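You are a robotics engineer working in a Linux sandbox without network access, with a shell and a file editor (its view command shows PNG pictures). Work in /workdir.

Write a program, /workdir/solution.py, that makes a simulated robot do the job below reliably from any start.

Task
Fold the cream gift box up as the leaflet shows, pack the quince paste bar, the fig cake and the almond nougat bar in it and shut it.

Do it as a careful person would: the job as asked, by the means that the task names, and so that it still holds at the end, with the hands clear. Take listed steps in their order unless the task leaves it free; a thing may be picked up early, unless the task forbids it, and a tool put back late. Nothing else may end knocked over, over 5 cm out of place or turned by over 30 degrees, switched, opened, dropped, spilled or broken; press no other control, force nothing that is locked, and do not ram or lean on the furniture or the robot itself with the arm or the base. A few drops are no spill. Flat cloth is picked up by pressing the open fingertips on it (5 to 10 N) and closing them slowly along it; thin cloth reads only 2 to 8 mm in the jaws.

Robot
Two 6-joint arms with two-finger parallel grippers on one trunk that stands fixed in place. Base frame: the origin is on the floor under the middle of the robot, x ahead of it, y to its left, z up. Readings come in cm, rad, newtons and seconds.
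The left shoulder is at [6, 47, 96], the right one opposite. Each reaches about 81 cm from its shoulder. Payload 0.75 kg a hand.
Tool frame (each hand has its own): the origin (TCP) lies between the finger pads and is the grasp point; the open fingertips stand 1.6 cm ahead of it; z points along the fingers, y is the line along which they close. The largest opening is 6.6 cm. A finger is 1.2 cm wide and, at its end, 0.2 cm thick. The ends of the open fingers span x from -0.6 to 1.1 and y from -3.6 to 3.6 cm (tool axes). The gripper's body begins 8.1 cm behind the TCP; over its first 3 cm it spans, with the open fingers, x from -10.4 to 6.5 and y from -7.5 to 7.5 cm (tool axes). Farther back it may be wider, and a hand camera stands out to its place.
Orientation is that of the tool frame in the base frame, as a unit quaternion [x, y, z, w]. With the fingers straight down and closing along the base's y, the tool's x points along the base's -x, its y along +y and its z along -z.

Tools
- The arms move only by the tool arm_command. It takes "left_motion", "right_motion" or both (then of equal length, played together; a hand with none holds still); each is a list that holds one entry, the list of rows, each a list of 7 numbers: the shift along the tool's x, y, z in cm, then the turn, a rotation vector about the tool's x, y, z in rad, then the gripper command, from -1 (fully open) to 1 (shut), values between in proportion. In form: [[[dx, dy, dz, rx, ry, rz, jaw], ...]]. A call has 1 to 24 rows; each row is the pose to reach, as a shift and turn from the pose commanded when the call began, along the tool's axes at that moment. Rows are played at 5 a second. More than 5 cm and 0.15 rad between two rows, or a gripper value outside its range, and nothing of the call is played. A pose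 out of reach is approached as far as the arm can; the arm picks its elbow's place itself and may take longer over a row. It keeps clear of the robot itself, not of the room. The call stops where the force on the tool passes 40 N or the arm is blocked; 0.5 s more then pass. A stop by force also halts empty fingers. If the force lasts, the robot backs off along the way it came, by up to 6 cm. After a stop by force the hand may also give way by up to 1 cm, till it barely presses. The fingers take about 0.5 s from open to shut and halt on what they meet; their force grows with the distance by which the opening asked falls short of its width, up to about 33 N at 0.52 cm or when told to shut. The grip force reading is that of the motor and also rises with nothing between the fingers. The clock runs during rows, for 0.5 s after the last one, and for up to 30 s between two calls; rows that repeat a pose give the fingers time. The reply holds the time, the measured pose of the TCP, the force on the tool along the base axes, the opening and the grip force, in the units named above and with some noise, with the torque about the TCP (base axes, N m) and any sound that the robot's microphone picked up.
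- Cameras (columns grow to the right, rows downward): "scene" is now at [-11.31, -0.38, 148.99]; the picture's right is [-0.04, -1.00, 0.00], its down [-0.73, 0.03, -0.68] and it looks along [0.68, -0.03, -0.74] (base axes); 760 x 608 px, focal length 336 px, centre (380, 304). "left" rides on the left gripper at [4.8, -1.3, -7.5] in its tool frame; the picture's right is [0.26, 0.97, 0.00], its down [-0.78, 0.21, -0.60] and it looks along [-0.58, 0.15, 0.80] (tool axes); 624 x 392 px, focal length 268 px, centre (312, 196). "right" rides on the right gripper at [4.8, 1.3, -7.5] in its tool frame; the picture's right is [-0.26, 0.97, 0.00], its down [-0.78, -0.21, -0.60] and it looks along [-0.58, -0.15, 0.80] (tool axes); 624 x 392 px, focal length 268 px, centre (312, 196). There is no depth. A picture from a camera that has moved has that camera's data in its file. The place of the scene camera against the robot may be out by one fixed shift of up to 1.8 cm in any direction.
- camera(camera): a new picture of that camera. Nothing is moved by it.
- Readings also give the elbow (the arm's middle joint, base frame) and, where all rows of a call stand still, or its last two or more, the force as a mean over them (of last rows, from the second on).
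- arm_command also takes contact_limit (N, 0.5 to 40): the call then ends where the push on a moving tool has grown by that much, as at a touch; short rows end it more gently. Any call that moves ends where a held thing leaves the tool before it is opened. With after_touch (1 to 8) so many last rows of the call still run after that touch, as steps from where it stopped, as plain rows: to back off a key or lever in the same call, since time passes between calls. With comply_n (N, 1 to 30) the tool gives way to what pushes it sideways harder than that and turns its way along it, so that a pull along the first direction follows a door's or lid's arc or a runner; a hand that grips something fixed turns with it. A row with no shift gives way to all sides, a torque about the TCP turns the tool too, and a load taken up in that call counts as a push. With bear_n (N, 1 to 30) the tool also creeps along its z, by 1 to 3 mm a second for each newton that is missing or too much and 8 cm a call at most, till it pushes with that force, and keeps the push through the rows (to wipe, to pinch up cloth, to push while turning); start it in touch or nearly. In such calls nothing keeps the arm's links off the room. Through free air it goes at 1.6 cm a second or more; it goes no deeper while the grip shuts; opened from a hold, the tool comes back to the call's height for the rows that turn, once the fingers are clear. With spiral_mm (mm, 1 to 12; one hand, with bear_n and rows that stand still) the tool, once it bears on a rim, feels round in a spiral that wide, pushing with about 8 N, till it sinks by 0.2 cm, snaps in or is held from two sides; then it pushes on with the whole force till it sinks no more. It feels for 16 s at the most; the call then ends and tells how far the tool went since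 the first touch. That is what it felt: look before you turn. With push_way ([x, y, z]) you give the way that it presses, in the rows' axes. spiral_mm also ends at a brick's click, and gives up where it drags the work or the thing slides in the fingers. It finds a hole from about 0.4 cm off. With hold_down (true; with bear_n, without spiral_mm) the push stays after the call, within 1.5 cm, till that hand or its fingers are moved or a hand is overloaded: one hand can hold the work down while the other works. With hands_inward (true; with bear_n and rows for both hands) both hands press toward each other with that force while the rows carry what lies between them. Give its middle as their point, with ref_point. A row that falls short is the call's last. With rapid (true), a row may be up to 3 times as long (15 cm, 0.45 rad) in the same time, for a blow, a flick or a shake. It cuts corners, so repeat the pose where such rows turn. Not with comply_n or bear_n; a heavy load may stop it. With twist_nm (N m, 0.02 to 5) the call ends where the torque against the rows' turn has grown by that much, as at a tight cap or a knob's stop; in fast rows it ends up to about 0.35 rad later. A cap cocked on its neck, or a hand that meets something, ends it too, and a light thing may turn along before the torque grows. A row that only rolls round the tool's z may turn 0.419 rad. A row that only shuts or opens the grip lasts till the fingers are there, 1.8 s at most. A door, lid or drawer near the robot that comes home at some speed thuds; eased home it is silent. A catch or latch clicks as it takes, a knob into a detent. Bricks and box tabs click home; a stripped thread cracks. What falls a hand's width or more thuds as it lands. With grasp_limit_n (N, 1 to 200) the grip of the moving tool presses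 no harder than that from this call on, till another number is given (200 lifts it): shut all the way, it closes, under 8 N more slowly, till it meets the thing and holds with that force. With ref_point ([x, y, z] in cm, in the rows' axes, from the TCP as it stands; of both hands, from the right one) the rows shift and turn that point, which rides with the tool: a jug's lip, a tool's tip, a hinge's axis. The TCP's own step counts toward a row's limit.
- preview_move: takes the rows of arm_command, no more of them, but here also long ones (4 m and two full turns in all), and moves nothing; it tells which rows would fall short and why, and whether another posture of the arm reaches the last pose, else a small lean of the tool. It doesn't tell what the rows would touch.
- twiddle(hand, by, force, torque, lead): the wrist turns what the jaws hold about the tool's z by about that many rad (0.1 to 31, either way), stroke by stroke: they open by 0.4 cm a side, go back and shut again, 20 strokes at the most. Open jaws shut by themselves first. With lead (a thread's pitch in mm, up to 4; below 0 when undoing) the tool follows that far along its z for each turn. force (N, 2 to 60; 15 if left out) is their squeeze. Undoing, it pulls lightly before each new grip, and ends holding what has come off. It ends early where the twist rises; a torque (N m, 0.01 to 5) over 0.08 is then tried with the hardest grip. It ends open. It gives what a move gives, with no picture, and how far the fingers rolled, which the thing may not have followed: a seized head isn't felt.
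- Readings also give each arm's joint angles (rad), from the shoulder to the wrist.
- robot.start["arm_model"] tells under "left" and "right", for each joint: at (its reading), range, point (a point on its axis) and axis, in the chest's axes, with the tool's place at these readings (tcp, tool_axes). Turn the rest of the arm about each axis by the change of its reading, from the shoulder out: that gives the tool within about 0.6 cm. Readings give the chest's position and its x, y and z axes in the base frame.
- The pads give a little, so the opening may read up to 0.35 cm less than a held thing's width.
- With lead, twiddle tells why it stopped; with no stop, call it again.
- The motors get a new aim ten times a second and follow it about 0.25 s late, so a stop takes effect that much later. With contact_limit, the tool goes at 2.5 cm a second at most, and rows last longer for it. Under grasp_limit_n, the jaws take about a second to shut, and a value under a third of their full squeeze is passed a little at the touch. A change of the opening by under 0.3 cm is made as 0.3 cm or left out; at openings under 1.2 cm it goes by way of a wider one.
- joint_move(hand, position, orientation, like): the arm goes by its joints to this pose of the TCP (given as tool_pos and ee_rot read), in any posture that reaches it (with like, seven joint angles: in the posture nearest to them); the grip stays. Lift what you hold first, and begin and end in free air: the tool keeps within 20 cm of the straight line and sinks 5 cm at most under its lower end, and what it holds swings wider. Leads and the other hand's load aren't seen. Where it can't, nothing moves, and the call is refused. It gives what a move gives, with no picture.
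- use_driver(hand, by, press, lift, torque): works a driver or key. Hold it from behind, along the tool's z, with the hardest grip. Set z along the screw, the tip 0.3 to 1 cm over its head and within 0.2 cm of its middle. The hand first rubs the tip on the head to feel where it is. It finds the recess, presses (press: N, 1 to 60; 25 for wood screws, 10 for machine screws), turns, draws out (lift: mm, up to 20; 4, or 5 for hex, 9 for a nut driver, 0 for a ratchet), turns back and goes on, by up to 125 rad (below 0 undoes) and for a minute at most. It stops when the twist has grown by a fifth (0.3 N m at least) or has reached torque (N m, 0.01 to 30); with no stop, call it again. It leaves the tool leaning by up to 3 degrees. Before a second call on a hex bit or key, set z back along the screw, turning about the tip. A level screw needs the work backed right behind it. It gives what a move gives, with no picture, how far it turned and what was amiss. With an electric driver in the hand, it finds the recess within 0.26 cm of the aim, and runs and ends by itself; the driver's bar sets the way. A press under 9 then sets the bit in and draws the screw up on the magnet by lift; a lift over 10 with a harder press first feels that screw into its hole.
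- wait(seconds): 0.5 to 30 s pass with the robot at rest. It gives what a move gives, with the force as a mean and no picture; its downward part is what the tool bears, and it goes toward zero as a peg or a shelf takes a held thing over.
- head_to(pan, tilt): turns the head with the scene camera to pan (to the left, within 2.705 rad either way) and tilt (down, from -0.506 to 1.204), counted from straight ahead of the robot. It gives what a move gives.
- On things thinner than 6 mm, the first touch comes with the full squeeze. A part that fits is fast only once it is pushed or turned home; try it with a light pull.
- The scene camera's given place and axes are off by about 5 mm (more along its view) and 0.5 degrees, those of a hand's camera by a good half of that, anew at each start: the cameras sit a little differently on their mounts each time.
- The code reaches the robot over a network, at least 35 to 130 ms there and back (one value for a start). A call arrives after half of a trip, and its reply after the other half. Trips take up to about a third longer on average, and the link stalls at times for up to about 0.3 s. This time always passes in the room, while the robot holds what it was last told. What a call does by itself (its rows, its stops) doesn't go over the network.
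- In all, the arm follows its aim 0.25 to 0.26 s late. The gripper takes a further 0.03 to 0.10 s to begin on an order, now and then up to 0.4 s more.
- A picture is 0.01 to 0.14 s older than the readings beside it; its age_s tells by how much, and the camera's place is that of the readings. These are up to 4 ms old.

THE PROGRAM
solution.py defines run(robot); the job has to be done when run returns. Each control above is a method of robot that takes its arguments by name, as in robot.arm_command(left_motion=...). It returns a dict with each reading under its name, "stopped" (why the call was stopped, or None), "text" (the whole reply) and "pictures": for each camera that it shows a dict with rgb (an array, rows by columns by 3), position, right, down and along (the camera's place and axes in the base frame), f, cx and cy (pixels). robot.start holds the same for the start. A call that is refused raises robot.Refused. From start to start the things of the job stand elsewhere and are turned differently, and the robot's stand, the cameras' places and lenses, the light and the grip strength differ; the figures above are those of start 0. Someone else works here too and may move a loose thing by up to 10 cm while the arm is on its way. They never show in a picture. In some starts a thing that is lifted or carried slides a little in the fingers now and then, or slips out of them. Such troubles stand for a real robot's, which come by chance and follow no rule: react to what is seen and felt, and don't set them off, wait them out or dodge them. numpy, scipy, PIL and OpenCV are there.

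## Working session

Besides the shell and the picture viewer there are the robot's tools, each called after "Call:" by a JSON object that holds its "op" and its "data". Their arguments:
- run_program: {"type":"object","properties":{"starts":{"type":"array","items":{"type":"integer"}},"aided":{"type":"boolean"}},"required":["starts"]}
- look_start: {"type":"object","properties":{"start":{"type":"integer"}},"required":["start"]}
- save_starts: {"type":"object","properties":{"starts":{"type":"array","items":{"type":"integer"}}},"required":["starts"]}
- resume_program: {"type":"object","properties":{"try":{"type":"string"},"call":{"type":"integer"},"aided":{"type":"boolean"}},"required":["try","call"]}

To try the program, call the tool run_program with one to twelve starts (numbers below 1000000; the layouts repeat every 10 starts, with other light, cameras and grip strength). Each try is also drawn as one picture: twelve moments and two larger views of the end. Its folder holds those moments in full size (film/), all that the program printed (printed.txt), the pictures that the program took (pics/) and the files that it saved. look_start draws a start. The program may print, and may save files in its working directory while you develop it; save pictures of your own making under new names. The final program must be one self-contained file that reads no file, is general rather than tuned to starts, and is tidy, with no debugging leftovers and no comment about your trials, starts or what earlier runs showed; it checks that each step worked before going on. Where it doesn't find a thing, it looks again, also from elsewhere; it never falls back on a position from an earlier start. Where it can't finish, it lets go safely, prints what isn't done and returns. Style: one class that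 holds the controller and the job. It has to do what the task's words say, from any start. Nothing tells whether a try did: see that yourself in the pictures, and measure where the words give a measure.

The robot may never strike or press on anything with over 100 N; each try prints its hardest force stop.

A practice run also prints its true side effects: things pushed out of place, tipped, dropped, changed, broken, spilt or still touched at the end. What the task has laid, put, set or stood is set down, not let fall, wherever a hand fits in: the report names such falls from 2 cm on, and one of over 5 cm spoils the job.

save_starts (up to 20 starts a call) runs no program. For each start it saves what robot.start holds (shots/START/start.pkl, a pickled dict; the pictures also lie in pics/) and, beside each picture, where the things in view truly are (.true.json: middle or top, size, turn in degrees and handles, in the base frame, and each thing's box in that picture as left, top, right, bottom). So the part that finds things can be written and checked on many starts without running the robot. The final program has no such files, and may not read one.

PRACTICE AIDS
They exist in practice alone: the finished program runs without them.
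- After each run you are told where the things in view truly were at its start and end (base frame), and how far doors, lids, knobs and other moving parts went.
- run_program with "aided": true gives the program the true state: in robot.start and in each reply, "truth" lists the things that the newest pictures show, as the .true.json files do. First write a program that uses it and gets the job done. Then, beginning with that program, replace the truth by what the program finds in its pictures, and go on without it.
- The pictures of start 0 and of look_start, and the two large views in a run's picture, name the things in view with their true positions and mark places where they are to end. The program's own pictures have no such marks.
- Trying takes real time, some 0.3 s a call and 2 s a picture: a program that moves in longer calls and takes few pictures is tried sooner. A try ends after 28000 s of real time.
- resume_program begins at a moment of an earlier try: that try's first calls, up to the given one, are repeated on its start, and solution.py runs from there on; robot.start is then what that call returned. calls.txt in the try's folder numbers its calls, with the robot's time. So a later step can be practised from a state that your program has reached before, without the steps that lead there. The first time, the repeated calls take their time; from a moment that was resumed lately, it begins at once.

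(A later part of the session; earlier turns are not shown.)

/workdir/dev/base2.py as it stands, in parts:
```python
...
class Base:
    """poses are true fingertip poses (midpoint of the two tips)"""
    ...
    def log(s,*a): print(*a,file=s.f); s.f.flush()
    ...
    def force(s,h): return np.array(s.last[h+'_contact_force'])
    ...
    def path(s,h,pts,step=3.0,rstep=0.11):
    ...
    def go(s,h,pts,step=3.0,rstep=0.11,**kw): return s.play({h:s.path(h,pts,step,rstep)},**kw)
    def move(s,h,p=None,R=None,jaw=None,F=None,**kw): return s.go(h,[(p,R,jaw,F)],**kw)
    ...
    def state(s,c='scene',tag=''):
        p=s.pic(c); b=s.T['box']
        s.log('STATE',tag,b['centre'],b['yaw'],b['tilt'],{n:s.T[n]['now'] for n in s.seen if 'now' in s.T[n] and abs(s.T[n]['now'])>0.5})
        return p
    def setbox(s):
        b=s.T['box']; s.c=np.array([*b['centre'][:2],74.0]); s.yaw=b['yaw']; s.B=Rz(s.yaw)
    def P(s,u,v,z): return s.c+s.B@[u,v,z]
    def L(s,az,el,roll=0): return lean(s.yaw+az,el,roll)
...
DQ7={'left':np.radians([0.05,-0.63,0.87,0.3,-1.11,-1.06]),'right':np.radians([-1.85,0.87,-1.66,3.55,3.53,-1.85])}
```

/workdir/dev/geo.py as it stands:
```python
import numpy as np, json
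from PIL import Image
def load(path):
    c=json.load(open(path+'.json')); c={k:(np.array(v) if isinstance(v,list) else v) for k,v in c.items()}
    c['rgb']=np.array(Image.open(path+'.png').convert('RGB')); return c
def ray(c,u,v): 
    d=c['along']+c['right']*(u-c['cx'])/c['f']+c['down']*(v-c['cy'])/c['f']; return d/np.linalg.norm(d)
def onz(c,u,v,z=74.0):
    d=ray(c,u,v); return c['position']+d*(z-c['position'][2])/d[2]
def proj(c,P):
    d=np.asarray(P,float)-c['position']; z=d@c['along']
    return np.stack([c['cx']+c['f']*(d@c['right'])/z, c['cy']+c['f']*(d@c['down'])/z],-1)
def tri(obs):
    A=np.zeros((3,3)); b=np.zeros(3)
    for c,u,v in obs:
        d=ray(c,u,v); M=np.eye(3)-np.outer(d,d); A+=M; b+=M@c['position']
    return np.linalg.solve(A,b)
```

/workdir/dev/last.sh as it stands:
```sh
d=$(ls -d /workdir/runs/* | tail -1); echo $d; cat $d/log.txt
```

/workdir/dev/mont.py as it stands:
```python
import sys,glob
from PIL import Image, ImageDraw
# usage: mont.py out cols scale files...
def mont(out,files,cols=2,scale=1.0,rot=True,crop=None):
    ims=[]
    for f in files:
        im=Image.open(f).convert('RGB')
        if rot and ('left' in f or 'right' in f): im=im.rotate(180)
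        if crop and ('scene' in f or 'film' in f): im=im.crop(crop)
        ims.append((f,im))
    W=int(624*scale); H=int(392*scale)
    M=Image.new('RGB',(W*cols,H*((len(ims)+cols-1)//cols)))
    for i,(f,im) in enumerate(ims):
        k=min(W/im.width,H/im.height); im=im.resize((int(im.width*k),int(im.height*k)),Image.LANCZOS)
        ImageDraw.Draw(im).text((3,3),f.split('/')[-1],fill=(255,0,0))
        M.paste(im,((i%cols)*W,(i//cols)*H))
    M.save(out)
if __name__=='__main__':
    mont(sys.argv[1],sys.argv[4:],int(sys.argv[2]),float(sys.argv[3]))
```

```bash
cd /workdir; sh dev/last.sh; d=$(ls -d runs/* | tail -1); python3 dev/mont.py v/b.png 3 0.7 $(ls $d/pics/*.png | tail -9)
```

```text
/workdir/runs/009_start7
2.4 l box [31.98 34.9  26.1 ] err [-0.02 -0.1   0.1 ] F [ 6. -3.  2.] w 6.61
2.4 r box [ 31.98 -35.    26.04] err [-0.02  0.    0.04] F [6. 4. 2.] w 6.61
STATE  [37.3, -10.1, 74.1] -60.0 0 {}
7.7 l box [-8.07  2.16  4.86] err [-0.07  0.16 -0.44] F [-8. -1.  4.] w 0.0
7.7 r box [8.09 1.57 5.01] err [ 0.09 -0.43 -0.29] F [ 1. -7.  4.] w 0.0
8.9 l box [-8.21  2.15  1.63] err [-0.21  0.15 -0.17] F [1. 1. 3.] w 0.0
8.9 r box [8.02 1.57 1.4 ] err [ 0.02 -0.43 -0.4 ] F [ 0. -5.  4.] w 0.0
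10.5 l box [-8.05  2.05  0.73] err [-0.05  0.05  0.19] F [-12.   1.  18.] w 0.0
10.5 r box [8.03 1.9  0.41] err [ 0.03 -0.1  -0.12] F [ 1. -6. 12.] w 0.0
13.9 l box [-14.03   9.85   0.82] err [ 0.29 -1.54  0.28] F [ 4. -4.  9.] w 0.0
13.9 r box [0.56 3.93 0.37] err [ 1.03  0.54 -0.16] F [ 4. -5. 11.] w 0.0
15.5 l box [-14.3   11.24   0.75] err [ 0.32 -1.69  0.22] F [-8. -6. 13.] w 0.0
15.5 r box [-0.26  3.12  0.29] err [ 1.24  0.28 -0.24] F [2. 9. 1.] w 0.0
17.3 l box [-14.29  11.13   6.5 ] err [ 0.01 -0.11 -0.26] F [ 1.  1. -5.] w 0.0
17.3 r box [-0.34  3.13  6.27] err [-0.08  0.01 -0.02] F [-1.  0. -6.] w 0.0
STATE  [37.4, -2.4, 74.1] -75.0 0 {}
20.2 r box [20.75 -0.04 10.07] err [-0.25 -0.04  0.07] F [-1.  5. -4.] w 6.59
21.8 l box [-1.93 -0.12  5.48] err [ 0.07 -0.12  0.18] F [-8. -3.  2.] w 0.0
23.0 l box [-2.02 -0.12  1.78] err [-0.02 -0.12 -0.02] F [ 0. -0.  3.] w 0.0
24.8 l box [-1.81 -0.01  0.83] err [ 0.19 -0.01  0.29] F [ 3.  1. 18.] w 0.0
STATE  [37.5, -2.5, 74.1] -75.0 0 {}
26.1 r box [19.84  0.25  5.53] err [0.03 0.25 0.14] F [-1.  2.  4.] w 6.59
26.9 r box [19.98 -0.12  2.5 ] err [ 0.17 -0.12 -0.09] F [-0.  1.  3.] w 6.59
28.1 r box [19.93 -0.25  1.5 ] err [ 0.12 -0.25  0.11] F [  3. -12.  14.] w 6.53
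offset [ 2.99  0.   -1.39]
29.2 r box [19.77  0.07  1.48] err [1.26 0.07 0.09] F [  9. -20.  18.] w 6.61
30.3 r box [19.7   0.16  1.49] err [1.79 0.16 0.09] F [ 11. -16.  17.] w 6.61
STATE  [37.5, -2.5, 74.1] -75.0 0 {}
31.3 r box [18.44  0.19  1.59] err [ 0.65  0.19 -0.21] F [ 3.  0. -6.] w 6.61
STATE  [37.5, -2.5, 74.1] -75.0 0 {}
32.6 r box [17.49  0.02  2.32] err [-0.12  0.02 -0.07] F [ 0.  0. -6.] w 6.59
STATE  [37.5, -2.5, 74.1] -75.0 0 {'right wall top': 0.6, 'right outer wall': 0.9}
34.3 r box [17.34  0.08  3.3 ] err [ 0.03  0.08 -0.09] F [ 0.  1. -6.] w 6.59
STATE  [37.5, -2.5, 74.1] -75.0 0 {'right wall top': 0.6, 'right outer wall': 0.9}
36.2 r box [20.42  0.01  6.41] err [-0.26  0.01 -0.12] F [-0. -1.  3.] w 6.59
37.1 r box [20.7   0.28  3.8 ] err [0.02 0.28 0.07] F [-0. -5.  4.] w 6.59
38.3 r box [20.8   0.33  2.77] err [0.12 0.33 0.25] F [-1.  1.  4.] w 6.55
offset [ 2.12  0.   -2.53]
39.5 r box [20.79  0.46  2.74] err [1.41 0.46 0.21] F [ 7. -2. 11.] w 6.5
40.5 r box [20.74  0.48  2.67] err [1.96 0.48 0.14] F [10.  0. 11.] w 6.5
STATE  [37.5, -2.5, 74.1] -75.0 0 {'right wall top': 0.6, 'right outer wall': 0.9}
41.6 r box [19.18  0.05  2.86] err [ 0.52  0.05 -0.07] F [ 2.  7. -7.] w 6.59
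STATE  [37.5, -2.5, 74.1] -75.0 0 {'right inner wall': 0.6, 'right wall top': 0.8, 'right outer wall': 2.4}
42.9 r box [18.92 -0.01  3.39] err [ 0.44 -0.01 -0.14] F [ 0.  8. -8.] w 6.59
STATE  [37.5, -2.5, 74.1] -75.0 0 {'right inner wall': 1.6, 'right wall top': 2.0, 'right outer wall': 4.4}
44.5 r box [18.63 -0.12  4.39] err [ 0.45 -0.12 -0.13] F [ 1.  7. -7.] w 6.59
STATE  [37.5, -2.5, 74.1] -75.0 0 {'right inner wall': 3.7, 'right wall top': 4.3, 'right outer wall': 8.3}
STATE  [37.5, -2.5, 74.1] -75.0 0 {'right inner wall': 3.7, 'right wall top': 4.3, 'right outer wall': 8.3}
```

View /workdir/v/b.png

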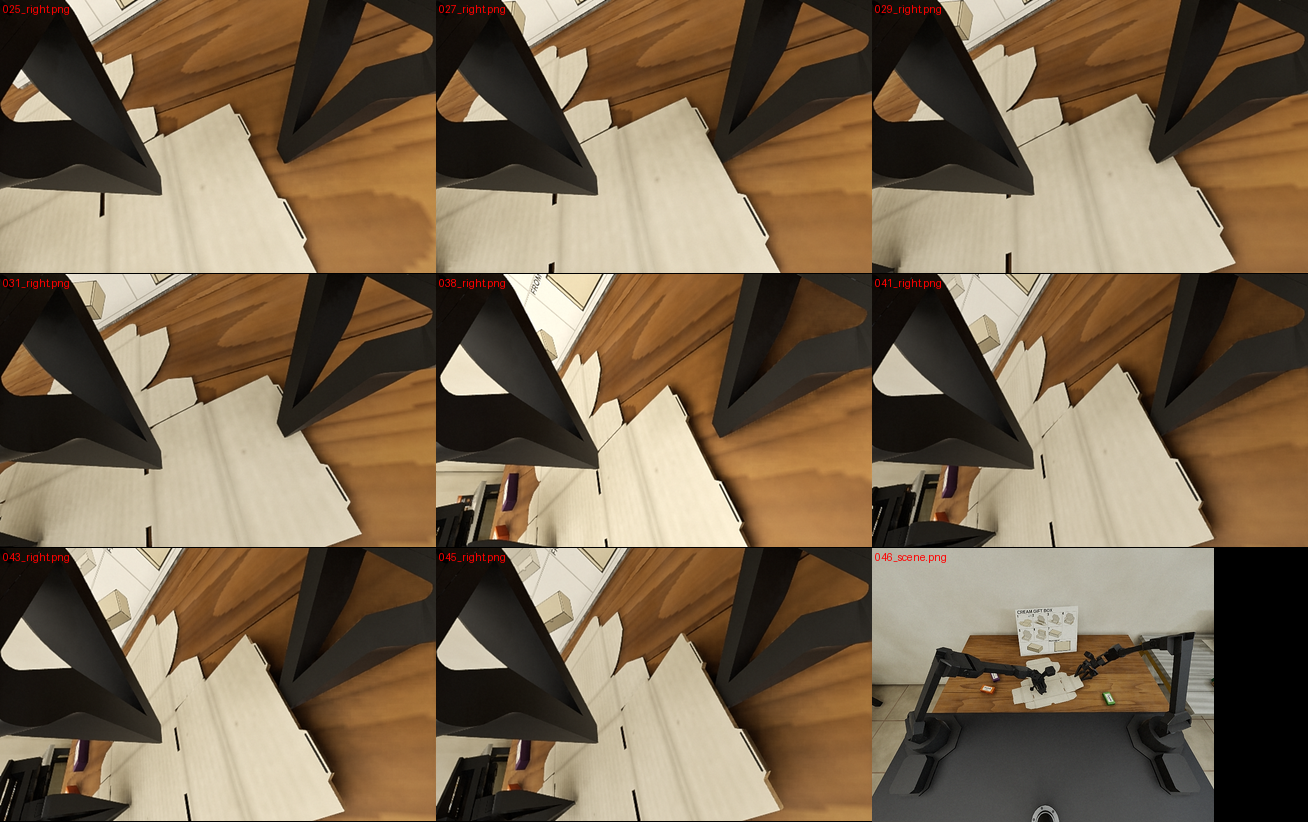

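```bash
cd /workdir; tail -2 runs/009_start7/calls.txt; cat > dev/e7.py <<'EOF'
def run(robot):
    b=Base(robot,DQ7); b.verbose=False
    b.state(); b.setbox()
    R=b.L(0,40,90); off=R@[0,3.3,0]; off*=-np.sign(off[2])
    b.go('right',[(b.P(19.3,0,3.5)-off,R),(b.P(17.5,0,5.0)-off,)],step=0.5)
    b.state('scene','held')
    b.move('right',b.P(23,0,3.5)-off,step=1)
    b.state('scene','free')
    b.move('right',b.P(25,0,2),R,1,step=1)
    A=lambda a,r=4.2:b.P(10.33+r*np.cos(np.radians(a)),0,0.15+r*np.sin(np.radians(a)))
    b.go('right',[(b.P(18,0,1.0),),(A(25),)],step=1)
    for a in (60,90,115,140):
        b.go('right',[(A(k),b.L(0,40+max(0,k-80)*0.6,90)) for k in range(30,a+1,10)]+[(A(a),)],step=1)
        b.state('scene',f'held {a}'); b.log('   F',b.B.T@b.force('right'))
        b.go('right',[(A(k),b.L(0,40+max(0,k-80)*0.6,90)) for k in range(a,20,-10)],step=1)
        b.state('scene',f'free {a}')
    robot.wait(seconds=10); b.state('scene','10 s later')
    b.state('right'); b.state('left')
EOF
cat dev/base2.py dev/e7.py > solution.py
```

```text
39 44.6 s camera
40 44.7 s camera
```

Call:
{"op": "resume_program", "data": {"try": "009_start7", "call": 38, "aided": true}}

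```text
start 7: the program ran to its end; ended at 84 s after 27 calls; force stops 0; side effects: gift is still touched; gift right inner is still touched; picture: runs/010_start7/film.png
truly, at the start (base frame, cm): cream gift box middle [37.3, -10.1, 74.1], turned -60.0 degrees; quince paste bar middle [36.7, 33.9, 75.0], turned -105.0 degrees; cream gift box inside top [37.6, -9.9, 74.3], turned -60.0 degrees; fig cake middle [46.9, 31.6, 75.0], turned 27.0 degrees; almond nougat bar middle [30.0, -37.5, 75.0], turned -171.0 degrees; cream gift box left inner wall middle [27.8, 6.3, 74.1], turned to 0.0 degrees (shut 90.0, open 0.0); cream gift box left wall top middle [29.3, 3.8, 74.1], turned to 0.0 degrees (shut 90.0, open 0.0); cream gift box left back ear middle [38.2, 4.9, 74.1], turned to 0.0 degrees (shut 90.0, open 0.0); cream gift box front wall middle [30.1, -14.3, 74.1], turned to 0.0 degrees (shut 90.0, open 0.0); cream gift box left outer wall middle [30.8, 1.2, 74.1], turned to -0.0 degrees (shut 90.0, open 0.0); cream gift box right front ear middle [36.4, -25.0, 74.1], turned to -0.0 degrees (shut 90.0, open 0.0); cream gift box left lid wing middle [46.2, 8.0, 74.1], turned to 0.0 degrees (shut 90.0, open 0.0); cream gift box right outer wall middle [43.8, -21.3, 74.1], turned to -0.0 degrees (shut 90.0, open 0.0); cream gift box left front ear middle [23.9, -3.4, 74.1], turned to -0.0 degrees (shut 90.0, open 0.0); cream gift box right wall top middle [45.3, -23.9, 74.1], turned to 0.0 degrees (shut 90.0, open 0.0); cream gift box back wall middle [44.6, -5.8, 74.1], turned to -0.0 degrees (shut 90.0, open 0.0)
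truly, at the end (base frame, cm): cream gift box middle [37.6, -2.2, 74.1], turned -74.0 degrees; quince paste bar middle [36.7, 33.9, 75.0], turned -105.0 degrees; cream gift box inside top [37.9, -2.1, 74.3], turned -74.0 degrees; fig cake middle [46.9, 31.6, 75.0], turned 27.0 degrees; almond nougat bar middle [30.0, -37.5, 75.0], turned -171.0 degrees; cream gift box right wall top middle [40.7, -13.6, 79.6], turned to -4.5 degrees (shut 90.0, open 0.0); cream gift box right inner wall middle [41.4, -15.9, 81.3], turned to -38.5 degrees (shut 90.0, open 0.0); cream gift box right outer wall middle [40.5, -12.8, 76.7], turned to 74.4 degrees (shut 90.0, open 0.0); cream gift box front wall middle [29.5, -4.4, 74.2], turned to 0.1 degrees (shut 90.0, open 0.0); cream gift box right front ear middle [33.0, -16.5, 74.2], turned to 0.0 degrees (shut 90.0, open 0.0); cream gift box back wall middle [45.7, 0.1, 74.2], turned to 0.0 degrees (shut 90.0, open 0.0); cream gift box right back ear middle [48.9, -12.0, 74.2], turned to 0.0 degrees (shut 90.0, open 0.0); cream gift box left outer wall middle [34.1, 10.3, 74.2], turned to 0.1 degrees (shut 90.0, open 0.0); cream gift box left front ear middle [26.2, 7.6, 74.2], turned to 0.0 degrees (shut 90.0, open 0.0); cream gift box left back ear middle [42.2, 12.1, 74.2], turned to 0.0 degrees (shut 90.0, open 0.0); cream gift box left wall top middle [33.3, 13.2, 74.2], turned to -0.0 degrees (shut 90.0, open 0.0)
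truly, parts that move: cream gift box left inner wall turns from 90 (shut) to 0 (open) degrees: 0 at the start, 0 to 0 on the way, -0 at the end; cream gift box left wall top turns from 90 (shut) to 0 (open) degrees: 0 at the start, 0 to 0 on the way, -0 at the end; cream gift box left back ear turns from 90 (shut) to 0 (open) degrees: 0 at the start, 0 to 0 on the way, 0 at the end; cream gift box front wall turns from 90 (shut) to 0 (open) degrees: 0 at the start, 0 to 0.1 on the way, 0.1 at the end; cream gift box left outer wall turns from 90 (shut) to 0 (open) degrees: -0 at the start, -0 to 0.1 on the way, 0.1 at the end; cream gift box right front ear turns from 90 (shut) to 0 (open) degrees: -0 at the start, -0 to -0 on the way, 0 at the end; cream gift box left lid wing turns from 90 (shut) to 0 (open) degrees: 0 at the start, 0 to 0 on the way, 0 at the end; cream gift box right outer wall turns from 90 (shut) to 0 (open) degrees: -0 at the start, -0 to 126 on the way, 74.4 at the end
```

```bash
cd /workdir; sh dev/last.sh; cat > dev/sc.py <<'EOF'
import sys,glob; sys.path.insert(0,'/workdir/dev')
from mont import mont
d=sorted(glob.glob('/workdir/runs/*'))[-1] if len(sys.argv)<2 or sys.argv[1]=='-' else glob.glob('/workdir/runs/'+sys.argv[1]+'*')[0]
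f=sorted(glob.glob(d+'/pics/*.png'),key=lambda x:int(x.split('/')[-1].split('_')[0]))
sl=eval('f['+(sys.argv[2] if len(sys.argv)>2 else '-9:')+']')
mont('/workdir/v/b.png',sl,3,0.7,crop=(255,165,505,322) if len(sys.argv)<4 else eval(sys.argv[3]))
EOF
python3 dev/sc.py - -12: "(255,190,505,385)"
```

```text
/workdir/runs/010_start7
STATE  [37.5, -2.5, 74.1] -75.0 0 {'right inner wall': 3.7, 'right wall top': 4.3, 'right outer wall': 8.3}
STATE held [37.5, -2.5, 74.1] -75.0 0 {'right inner wall': 7.0, 'right wall top': 8.1, 'right outer wall': 31.2}
STATE free [37.5, -2.5, 74.1] -75.0 0 {'right inner wall': 0.9, 'right wall top': 0.8, 'right outer wall': 10.6}
STATE held 60 [37.5, -2.2, 74.1] -74.0 0 {'right inner wall': -51.3, 'right wall top': -5.9, 'right outer wall': 91.7}
   F [ 1.5   1.36 -4.8 ]
STATE free 60 [37.5, -2.2, 74.1] -74.0 0 {'right inner wall': -51.6, 'right wall top': -6.3, 'right outer wall': 81.9}
STATE held 90 [37.5, -2.2, 74.1] -74.0 0 {'right wall top': -2.8, 'right inner wall': -29.8, 'right outer wall': 94.6}
   F [ 0.1   1.53 -5.8 ]
STATE free 90 [37.5, -2.2, 74.1] -74.0 0 {'right wall top': -3.0, 'right inner wall': -32.2, 'right outer wall': 70.6}
STATE held 115 [37.5, -2.2, 74.1] -74.0 0 {'right wall top': -3.7, 'right inner wall': -34.6, 'right outer wall': 111.9}
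   F [ 3.89 -3.63  2.5 ]
STATE free 115 [37.5, -2.2, 74.1] -74.0 0 {'right wall top': -3.5, 'right inner wall': -34.6, 'right outer wall': 70.8}
STATE held 140 [37.6, -2.2, 74.1] -74.0 0 {'right wall top': -3.7, 'right outer wall': 126.0, 'right inner wall': -34.5}
   F [ 8.33 -8.34  3.1 ]
STATE free 140 [37.6, -2.2, 74.1] -74.0 0 {'right wall top': -4.2, 'right inner wall': -37.7, 'right outer wall': 74.1}
STATE 10 s later [37.6, -2.2, 74.1] -74.0 0 {'right wall top': -4.5, 'right inner wall': -38.5, 'right outer wall': 74.4}
STATE  [37.6, -2.2, 74.1] -74.0 0 {'right wall top': -4.5, 'right inner wall': -38.5, 'right outer wall': 74.4}
STATE  [37.6, -2.2, 74.1] -74.0 0 {'right wall top': -4.5, 'right inner wall': -38.5, 'right outer wall': 74.4}
```

View /workdir/v/b.png

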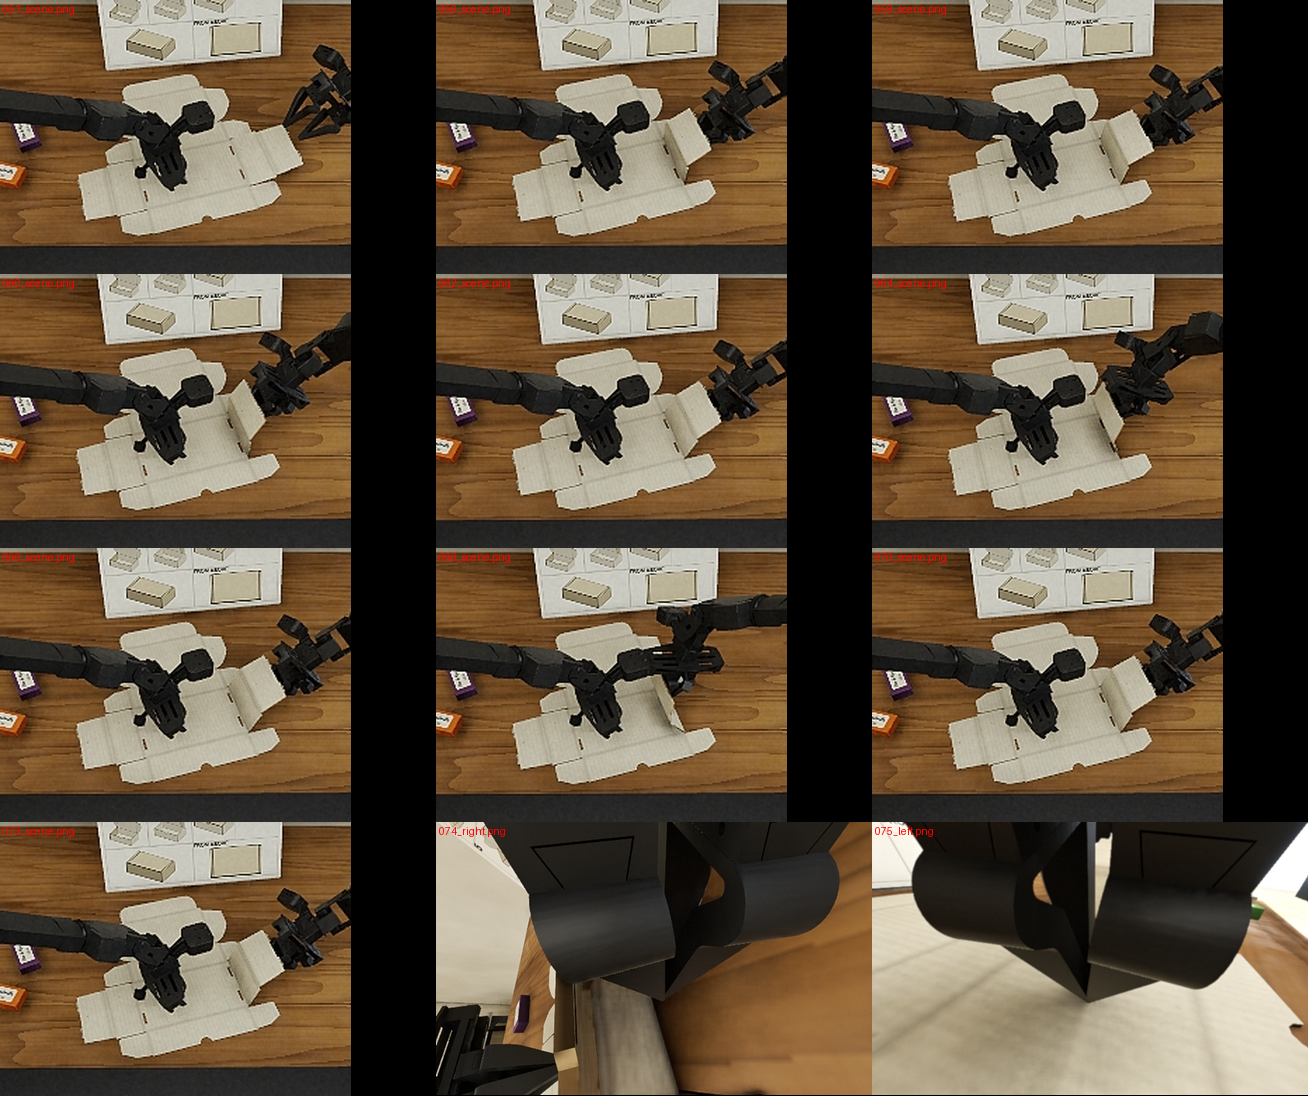

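```bash
cd /workdir; cat > dev/t8.py <<'EOF'
import sys; sys.path.insert(0,'dev')
from geo import *
import cv2
S=3.4; tiles=[]
for s in range(10):
    c=load(f'shots/{s}/pics/000_scene')
    yy,xx=np.meshgrid(np.arange(62*S,-62*S,-1)/S,np.arange(88*S,14*S,-1)/S)
    q=proj(c,np.stack([xx,yy,0*xx+74],-1)).astype(np.float32); im=cv2.remap(c['rgb'],q[...,0],q[...,1],cv2.INTER_LINEAR)
    for x in range(20,90,10): cv2.line(im,(0,int((88-x)*S)),(999,int((88-x)*S)),(0,255,255) if x!=40 else (255,0,0),1); cv2.putText(im,str(x),(0,int((88-x)*S)),0,0.4,(255,0,0))
    for y in range(-40,41,20): cv2.line(im,(int((62-y)*S),0),(int((62-y)*S),999),(0,255,255),1)
    tiles.append(im)
tiles+=[tiles[0]*0]*2
Image.fromarray(np.vstack([np.hstack(tiles[i*3:i*3+3]) for i in range(4)])).save('v/a.png')
EOF
python3 dev/t8.py
```

```text
(no output)
```

View /workdir/v/a.png

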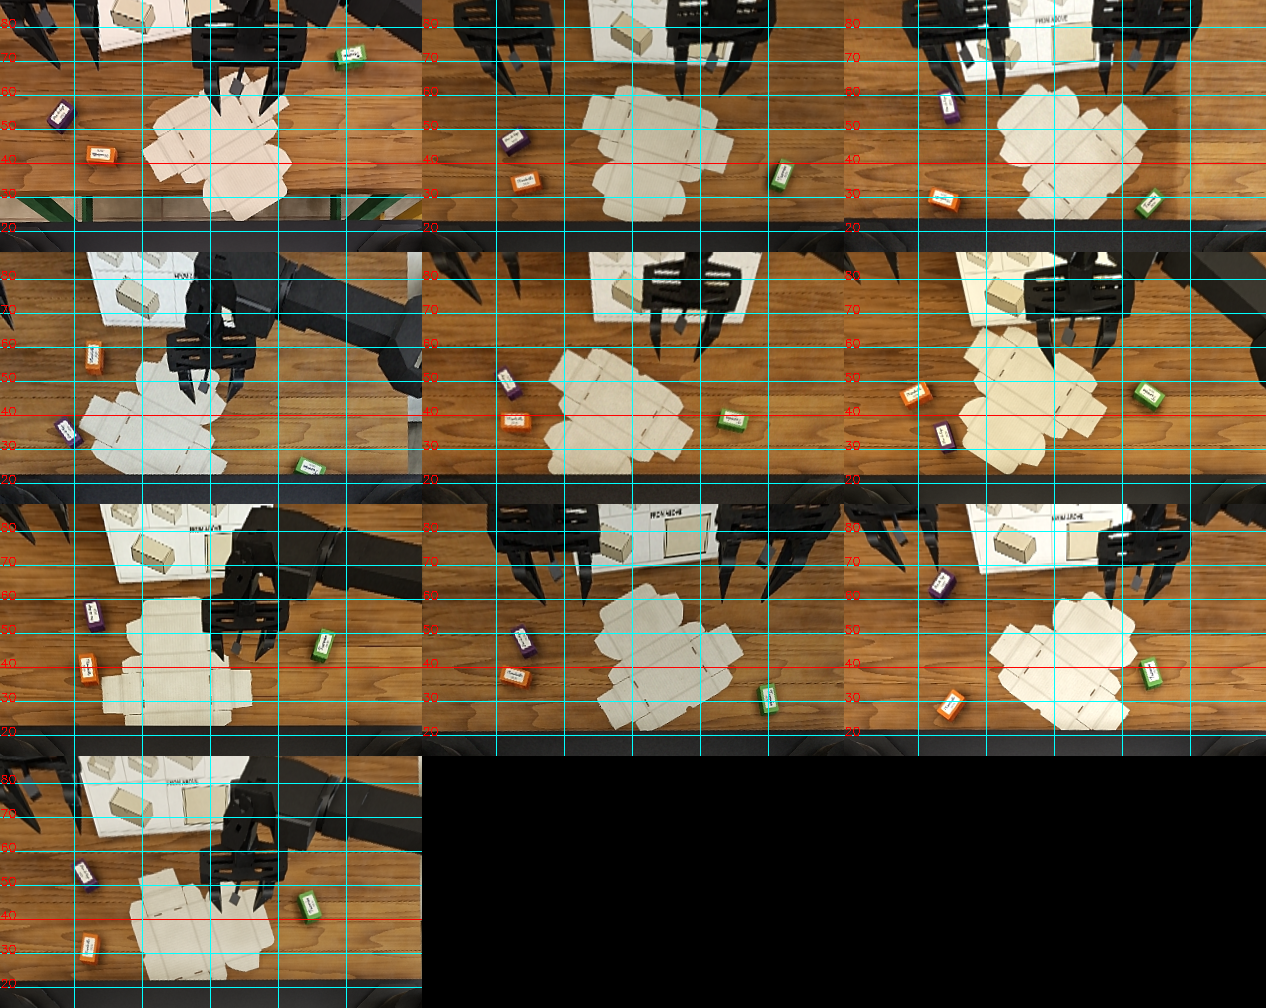

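```bash
cd /workdir && ls -la . dev runs && cat dev/base2.py
```

```text
.:
total 44
drwxr-xr-x  8 agent agent 4096 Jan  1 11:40 .
drwxr-xr-x 22 root  root  4096 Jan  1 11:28 ..
drwxr-xr-x  2 agent agent 4096 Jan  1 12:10 dev
drwxr-xr-x  2 agent agent 4096 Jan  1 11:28 pics
drwxr-xr-x 12 agent agent 4096 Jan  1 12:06 runs
drwxr-xr-x 12 agent agent 4096 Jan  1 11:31 shots
-rw-r--r--  1 agent agent 9849 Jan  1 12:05 solution.py
drwxr-xr-x  3 agent agent 4096 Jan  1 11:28 start0
drwxr-xr-x  2 agent agent 4096 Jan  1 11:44 v

dev:
total 112
drwxr-xr-x 2 agent agent 4096 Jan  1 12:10 .
drwxr-xr-x 8 agent agent 4096 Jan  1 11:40 ..
-rw-r--r-- 1 agent agent 6648 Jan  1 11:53 base.py
-rw-r--r-- 1 agent agent 8916 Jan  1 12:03 base2.py
-rw-r--r-- 1 agent agent  966 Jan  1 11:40 e1.py
-rw-r--r-- 1 agent agent  900 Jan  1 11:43 e2.py
-rw-r--r-- 1 agent agent  785 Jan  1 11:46 e3.py
-rw-r--r-- 1 agent agent  889 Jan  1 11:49 e4.py
-rw-r--r-- 1 agent agent  599 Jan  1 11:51 e4b.py
-rw-r--r-- 1 agent agent 1302 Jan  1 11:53 e5.py
-rw-r--r-- 1 agent agent  983 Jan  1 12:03 e6.py
-rw-r--r-- 1 agent agent  933 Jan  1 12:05 e7.py
-rw-r--r-- 1 agent agent  793 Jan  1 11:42 geo.py
-rw-r--r-- 1 agent agent   62 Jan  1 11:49 last.sh
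-rw-r--r-- 1 agent agent  846 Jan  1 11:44 mont.py
-rw-r--r-- 1 agent agent  454 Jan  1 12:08 sc.py
-rw-r--r-- 1 agent agent 1496 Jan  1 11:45 t1.py
-rw-r--r-- 1 agent agent 1819 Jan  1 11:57 t2.py
-rw-r--r-- 1 agent agent 1211 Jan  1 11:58 t3.py
-rw-r--r-- 1 agent agent 1447 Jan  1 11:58 t4.py
-rw-r--r-- 1 agent agent 2132 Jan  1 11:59 t5.py
-rw-r--r-- 1 agent agent  741 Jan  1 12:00 t6.py
-rw-r--r-- 1 agent agent 1589 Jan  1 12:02 t7.py
-rw-r--r-- 1 agent agent  747 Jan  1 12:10 t8.py
-rw-r--r-- 1 agent agent 3047 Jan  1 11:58 vis0.py

runs:
total 48
drwxr-xr-x 12 agent agent 4096 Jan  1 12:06 .
drwxr-xr-x  8 agent agent 4096 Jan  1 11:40 ..
drwxr-xr-x  4 agent agent 4096 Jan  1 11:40 002_start0
drwxr-xr-x  4 agent agent 4096 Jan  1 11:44 003_start0
drwxr-xr-x  4 agent agent 4096 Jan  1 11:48 004_start7
drwxr-xr-x  4 agent agent 4096 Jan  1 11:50 005_start7
drwxr-xr-x  4 agent agent 4096 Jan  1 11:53 006_start7
drwxr-xr-x  4 agent agent 4096 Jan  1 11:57 007_start4
drwxr-xr-x  4 agent agent 4096 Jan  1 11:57 007_start7
drwxr-xr-x  4 agent agent 4096 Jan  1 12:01 008_start7
drwxr-xr-x  4 agent agent 4096 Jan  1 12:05 009_start7
drwxr-xr-x  4 agent agent 4096 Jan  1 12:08 010_start7
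import numpy as np, time, json, pickle
from scipy.spatial.transform import Rotation as Rot
import cv2
np.set_printoptions(precision=2,suppress=True,linewidth=200)
def unit(v):
    v=np.asarray(v,float); return v/np.linalg.norm(v)
def rot(axis,deg): return Rot.from_rotvec(unit(axis)*np.radians(deg)).as_matrix()
def Rz(a): a=np.radians(a); c,s=np.cos(a),np.sin(a); return np.array([[c,-s,0],[s,c,0],[0,0,1]])
def Ry(a): a=np.radians(a); c,s=np.cos(a),np.sin(a); return np.array([[c,0,s],[0,1,0],[-s,0,c]])
def Rx(a): a=np.radians(a); c,s=np.cos(a),np.sin(a); return np.array([[1,0,0],[0,c,-s],[0,s,c]])
DOWN=np.diag([-1.,1,-1]); SIDE={'left':1,'right':-1}; MIR=np.diag([1,-1,1.])
def lean(az,el,roll=0.0): return Rz(az+180)@Ry(el-90)@DOWN@Rz(roll)
TIP=np.array([0.47,0,1.4])
def ik(hand,p,R):
    p=np.array(p,float)
    if hand=='left': p=MIR@p; R=MIR@R@MIR
    w=p-20.0*R[:,2]-np.array([6,-47,96.0])
    q1=np.arctan2(w[1],w[0]); r=np.hypot(w[0],w[1]); d=np.hypot(r,w[2]); a=np.hypot(6,30); b=30.0
    e=np.arccos(np.clip((d*d-a*a-b*b)/(2*a*b),-1,1)); off=np.arctan2(6,30)
    q4=e+off; q2=np.arctan2(r,w[2])-np.arctan2(b*np.sin(e),a+b*np.cos(e))-off
    L=(Rz(np.degrees(q1))@Ry(np.degrees(q2+q4)-90)).T@R; z=L[:,2]
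    q6=np.arccos(np.clip(z[0],-1,1)); q5=np.arctan2(z[1],-z[2])
    G=(Rx(np.degrees(q5))@Ry(np.degrees(q6))).T@L[:,1]
    return np.array([q1,q2,q4,q5,q6,np.arctan2(G[2],G[1])]),d
def fk(hand,q):
    d=np.degrees(q); A=Rz(d[0])@Ry(d[1]); p=np.array([6,-47,96.0])+A@[6,0,30]
    F=A@Ry(d[2]-90); p=p+F@[30,0,0]
    R=F@Rx(d[3])@Ry(d[4])@Rx(d[5])@np.array([[0,0,1],[0,1,0],[-1,0,0.]]); p=p+20*R[:,2]
    return (MIR@p,MIR@R@MIR) if hand=='left' else (p,R)
LAG=np.array([0.002,0.0135,0.007,0.003,0.003,0.003]); SAG=np.array([0,0.013,-0.006,0,0.005,0])
STIFF=np.array([150,300,300,25,80,15.])
def jac(h,q):
    p,R=fk(h,q); p=p+R@TIP; J=np.zeros((3,6))
    for i in range(6):
        d=np.zeros(6); d[i]=1e-5; p2,R2=fk(h,q+d); J[:,i]=(p2+R2@TIP-p)/1e-5/100
    return J
def jawcmd(w): return float(np.clip(1-2*w/6.6,-1,1))
class Base:
    """poses are true fingertip poses (midpoint of the two tips)"""
    def __init__(s,robot,dq=None):
        s.r=robot; s.last=robot.start; s.dq=dq or {h:np.zeros(6) for h in SIDE}
        s.cmd={h:s.qread(h)-SAG for h in SIDE}; s.des={h:s.qread(h)+s.dq[h] for h in SIDE}
        s.way={h:np.zeros(6) for h in SIDE}; s.jaw={h:(1.0 if s.last[h+'_gripper_width']<0.5 else jawcmd(s.last[h+'_gripper_width'])) for h in SIDE}
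        s.push={h:np.zeros(3) for h in SIDE}; s.raw=[]; s.T={}; s.note(robot.start); s.f=open('log.txt','w'); s.verbose=True; s.c=np.array([0,0,74.]); s.B=np.eye(3)
    def log(s,*a): print(*a,file=s.f); s.f.flush()
    def note(s,r):
        s.seen=[]
        for t in r.get('truth',[]):
            n=t['name'].replace('cream gift box ','').replace('cream gift box','box'); s.T[n]=t; s.seen.append(n)
    def qread(s,h): return np.array(s.last[h+'_joint angles'])[[0,1,3,4,5,6]]
    def tip(s,h,q=None):
        p,R=fk(h,s.qread(h)+s.dq[h] if q is None else q); return p+R@TIP,R
    def force(s,h): return np.array(s.last[h+'_contact_force'])
    def solve(s,h,p,R):
        q,d=ik(h,p-R@TIP,R); r=q-s.dq[h]
        if d>60.0 or r[4]>2.17 or abs(r[5])>3.0 or abs(r[3])>3.0 or r[1]>1.2: raise RuntimeError(f'unreachable {h} {p} {q} {d}')
        return q
    def path(s,h,pts,step=3.0,rstep=0.11):
        out=[]; p0,R0=s.tip(h,s.des[h]); j0=s.jaw[h]; f0=s.push[h]
        for w in pts:
            p=p0 if w[0] is None else np.asarray(w[0],float); R=R0 if len(w)<2 or w[1] is None else w[1]; j=j0 if len(w)<3 or w[2] is None else w[2]
            rv=Rot.from_matrix(R0.T@R).as_rotvec(); f=f0 if len(w)<4 or w[3] is None else np.asarray(w[3],float)
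            n=int(max(1,np.ceil(np.linalg.norm(f-f0)/5),np.ceil(np.linalg.norm(p-p0)/step-1e-6),np.ceil(np.linalg.norm(rv)/rstep)))
            out+=[(s.solve(h,p0+(p-p0)*k/n,R0@Rot.from_rotvec(rv*k/n).as_matrix()),j,f0+(f-f0)*k/n) for k in range(1,n+1)]
            p0,R0,j0,f0=p,R,j,f
        return out
    def jpath(s,h,p,R,jaw=None,step=3.0,rstep=0.11):
        q0=s.des[h]; q1=s.solve(h,np.asarray(p,float),R); j=s.jaw[h] if jaw is None else jaw
        pa,pb=s.tip(h,q0)[0],s.tip(h,q1)[0]
        for n in range(1,200):
            P=[(pa+(pb-pa)*k/n,fk(h,q0+(q1-q0)*k/n)[1]) for k in range(n+1)]
            if all(np.linalg.norm(a[0]-b[0])<=step and Rot.from_matrix(a[1].T@b[1]).magnitude()<=rstep for a,b in zip(P,P[1:])): break
        try: return [(s.solve(h,a,b),j,np.zeros(3)) for a,b in P[1:]]
        except RuntimeError: return [(q0+(q1-q0)*k/(2*n),j,np.zeros(3)) for k in range(1,2*n+1)]
    def play(s,paths,free=False,hold=0,**kw):
        n=max(len(v) for v in paths.values())+hold
        paths={h:v+[v[-1]]*(n-len(v)) for h,v in paths.items()}
        for i in range(0,n,24):
            args={}; q0={h:s.qread(h) for h in paths}
            for h,v in paths.items():
                a,A=fk(h,s.cmd[h]); rows=[]
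                for q,j,f in v[i:i+24]:
                    s.way[h]=np.clip(s.way[h]+(q-s.des[h])/0.002,-1,1); s.des[h]=q
                    s.cmd[h]=q-s.dq[h]-SAG+LAG*s.way[h]+jac(h,q).T@f/STIFF; s.jaw[h]=j; s.push[h]=f
                    p,R=fk(h,s.cmd[h]); rows.append([*map(float,A.T@(p-a)),*map(float,Rot.from_matrix(A.T@R).as_rotvec()),float(j)])
                args[h+'_motion']=[rows]
            s.last=s.r.arm_command(**args,**kw)
            extra=[l for l in s.last['text'].split('\n') if not l.startswith(('stops so','t:','left_','right_','chest','head','left joints','right joints'))]
            if extra: s.log('   TEXT',extra)
            if s.last['stopped'] or any('reach' in e or 'short' in e for e in extra):
                for h in paths: s.cmd[h]=s.qread(h)-SAG; s.des[h]=s.qread(h)+s.dq[h]; s.way[h]*=0; s.push[h]=np.zeros(3)
                break
        else:
            if free:
                for h in paths: s.cmd[h]=s.cmd[h]+0.7*(s.qread(h)+s.dq[h]-s.des[h])*(abs(s.way[h])>0.99)
        for h in paths: s.raw.append(dict(h=h,t=s.last['t'],des=s.des[h],cmd=s.cmd[h],way=s.way[h].copy(),q=s.qread(h),dq=s.dq[h],F=s.force(h),push=s.push[h]))
        pickle.dump(s.raw,open('raw.pkl','wb'))
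        if s.verbose:
            for h in paths:
                m,M=s.tip(h); p,R=s.tip(h,s.des[h])
                s.log(f"{s.last['t']:.1f}",h[0],'box',s.B.T@(m-s.c),'err',s.B.T@(m-p),'F',(s.B.T@s.force(h)).round(0),'w',s.last[h+'_gripper_width'])
        return s.last
    def go(s,h,pts,step=3.0,rstep=0.11,**kw): return s.play({h:s.path(h,pts,step,rstep)},**kw)
    def move(s,h,p=None,R=None,jaw=None,F=None,**kw): return s.go(h,[(p,R,jaw,F)],**kw)
    def fly(s,h,p,R,jaw=None): return s.play({h:s.jpath(h,p,R,jaw)},free=True,hold=1)
    def fly2(s,L,Rr): return s.play({'left':s.jpath('left',*L),'right':s.jpath('right',*Rr)},free=True,hold=1)
    def both(s,L,Rr,step=3.0,rstep=0.11,**kw): return s.play({'left':s.path('left',L,step,rstep),'right':s.path('right',Rr,step,rstep)},**kw)
    def pic(s,c):
        r=s.r.camera(camera=c); s.note(r); return r['pictures'][c]
    def state(s,c='scene',tag=''):
        p=s.pic(c); b=s.T['box']
        s.log('STATE',tag,b['centre'],b['yaw'],b['tilt'],{n:s.T[n]['now'] for n in s.seen if 'now' in s.T[n] and abs(s.T[n]['now'])>0.5})
        return p
    def setbox(s):
        b=s.T['box']; s.c=np.array([*b['centre'][:2],74.0]); s.yaw=b['yaw']; s.B=Rz(s.yaw)
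    def P(s,u,v,z): return s.c+s.B@[u,v,z]
    def L(s,az,el,roll=0): return lean(s.yaw+az,el,roll)
    def low(s,R,w=0.0):
        """how far the lowest fingertip corner lies below the tip point"""
        return -min((R@[x,y,0])[2] for x in (-0.55,0.55) for y in (-w/2-0.2,w/2+0.2))
    def press(s,pts,N=12):
        s.fly2(*[(pts[h][0]+[0,0,5],pts[h][1],1) for h in SIDE]) if len(pts)==2 else [s.fly(h,p+[0,0,5],R,1) for h,(p,R) in pts.items()]
        s.play({h:s.path(h,[(p+[0,0,1.5],R)],1.5) for h,(p,R) in pts.items()},free=True)
        s.play({h:s.path(h,[(p+[0,0,s.low(R)],R),(None,None,None,[0,0,-N])],0.5) for h,(p,R) in pts.items()})
    def drag(s,goal,yaw,uv={'left':(-8,2),'right':(8,2)},tilt=25):
        s.setbox(); c=s.c; y0=s.yaw; dy=(yaw-y0+180)%360-180
        Rs={h:lean(SIDE[h]*110,90-tilt) for h in SIDE}
        s.press({h:(s.P(*uv[h],0.3),Rs[h]) for h in SIDE},8)
        P=lambda h,c,B:(c+B@[*uv[h],0.3+s.low(Rs[h])],Rs[h],1)
        g=np.array([*goal,74.0]); n=int(max(4,abs(dy)/8))
        L={h:[P(h,c+(g-c)*k/n,Rz(y0+dy*k/n)) for k in range(1,n+1)] for h in SIDE}
        s.both(L['left'],L['right'],step=1.0)
        e={h:(L[h][-1][0]-s.tip(h)[0])*[1,1,0] for h in SIDE}
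        s.both([(L['left'][-1][0]+e['left'],)],[(L['right'][-1][0]+e['right'],)],step=0.5)
        s.both(*[[(s.tip(h)[0],None,None,[0,0,0]),(s.tip(h)[0]+[0,0,6],)] for h in SIDE],step=1.5,free=True)
DQ7={'left':np.radians([0.05,-0.63,0.87,0.3,-1.11,-1.06]),'right':np.radians([-1.85,0.87,-1.66,3.55,3.53,-1.85])}
```

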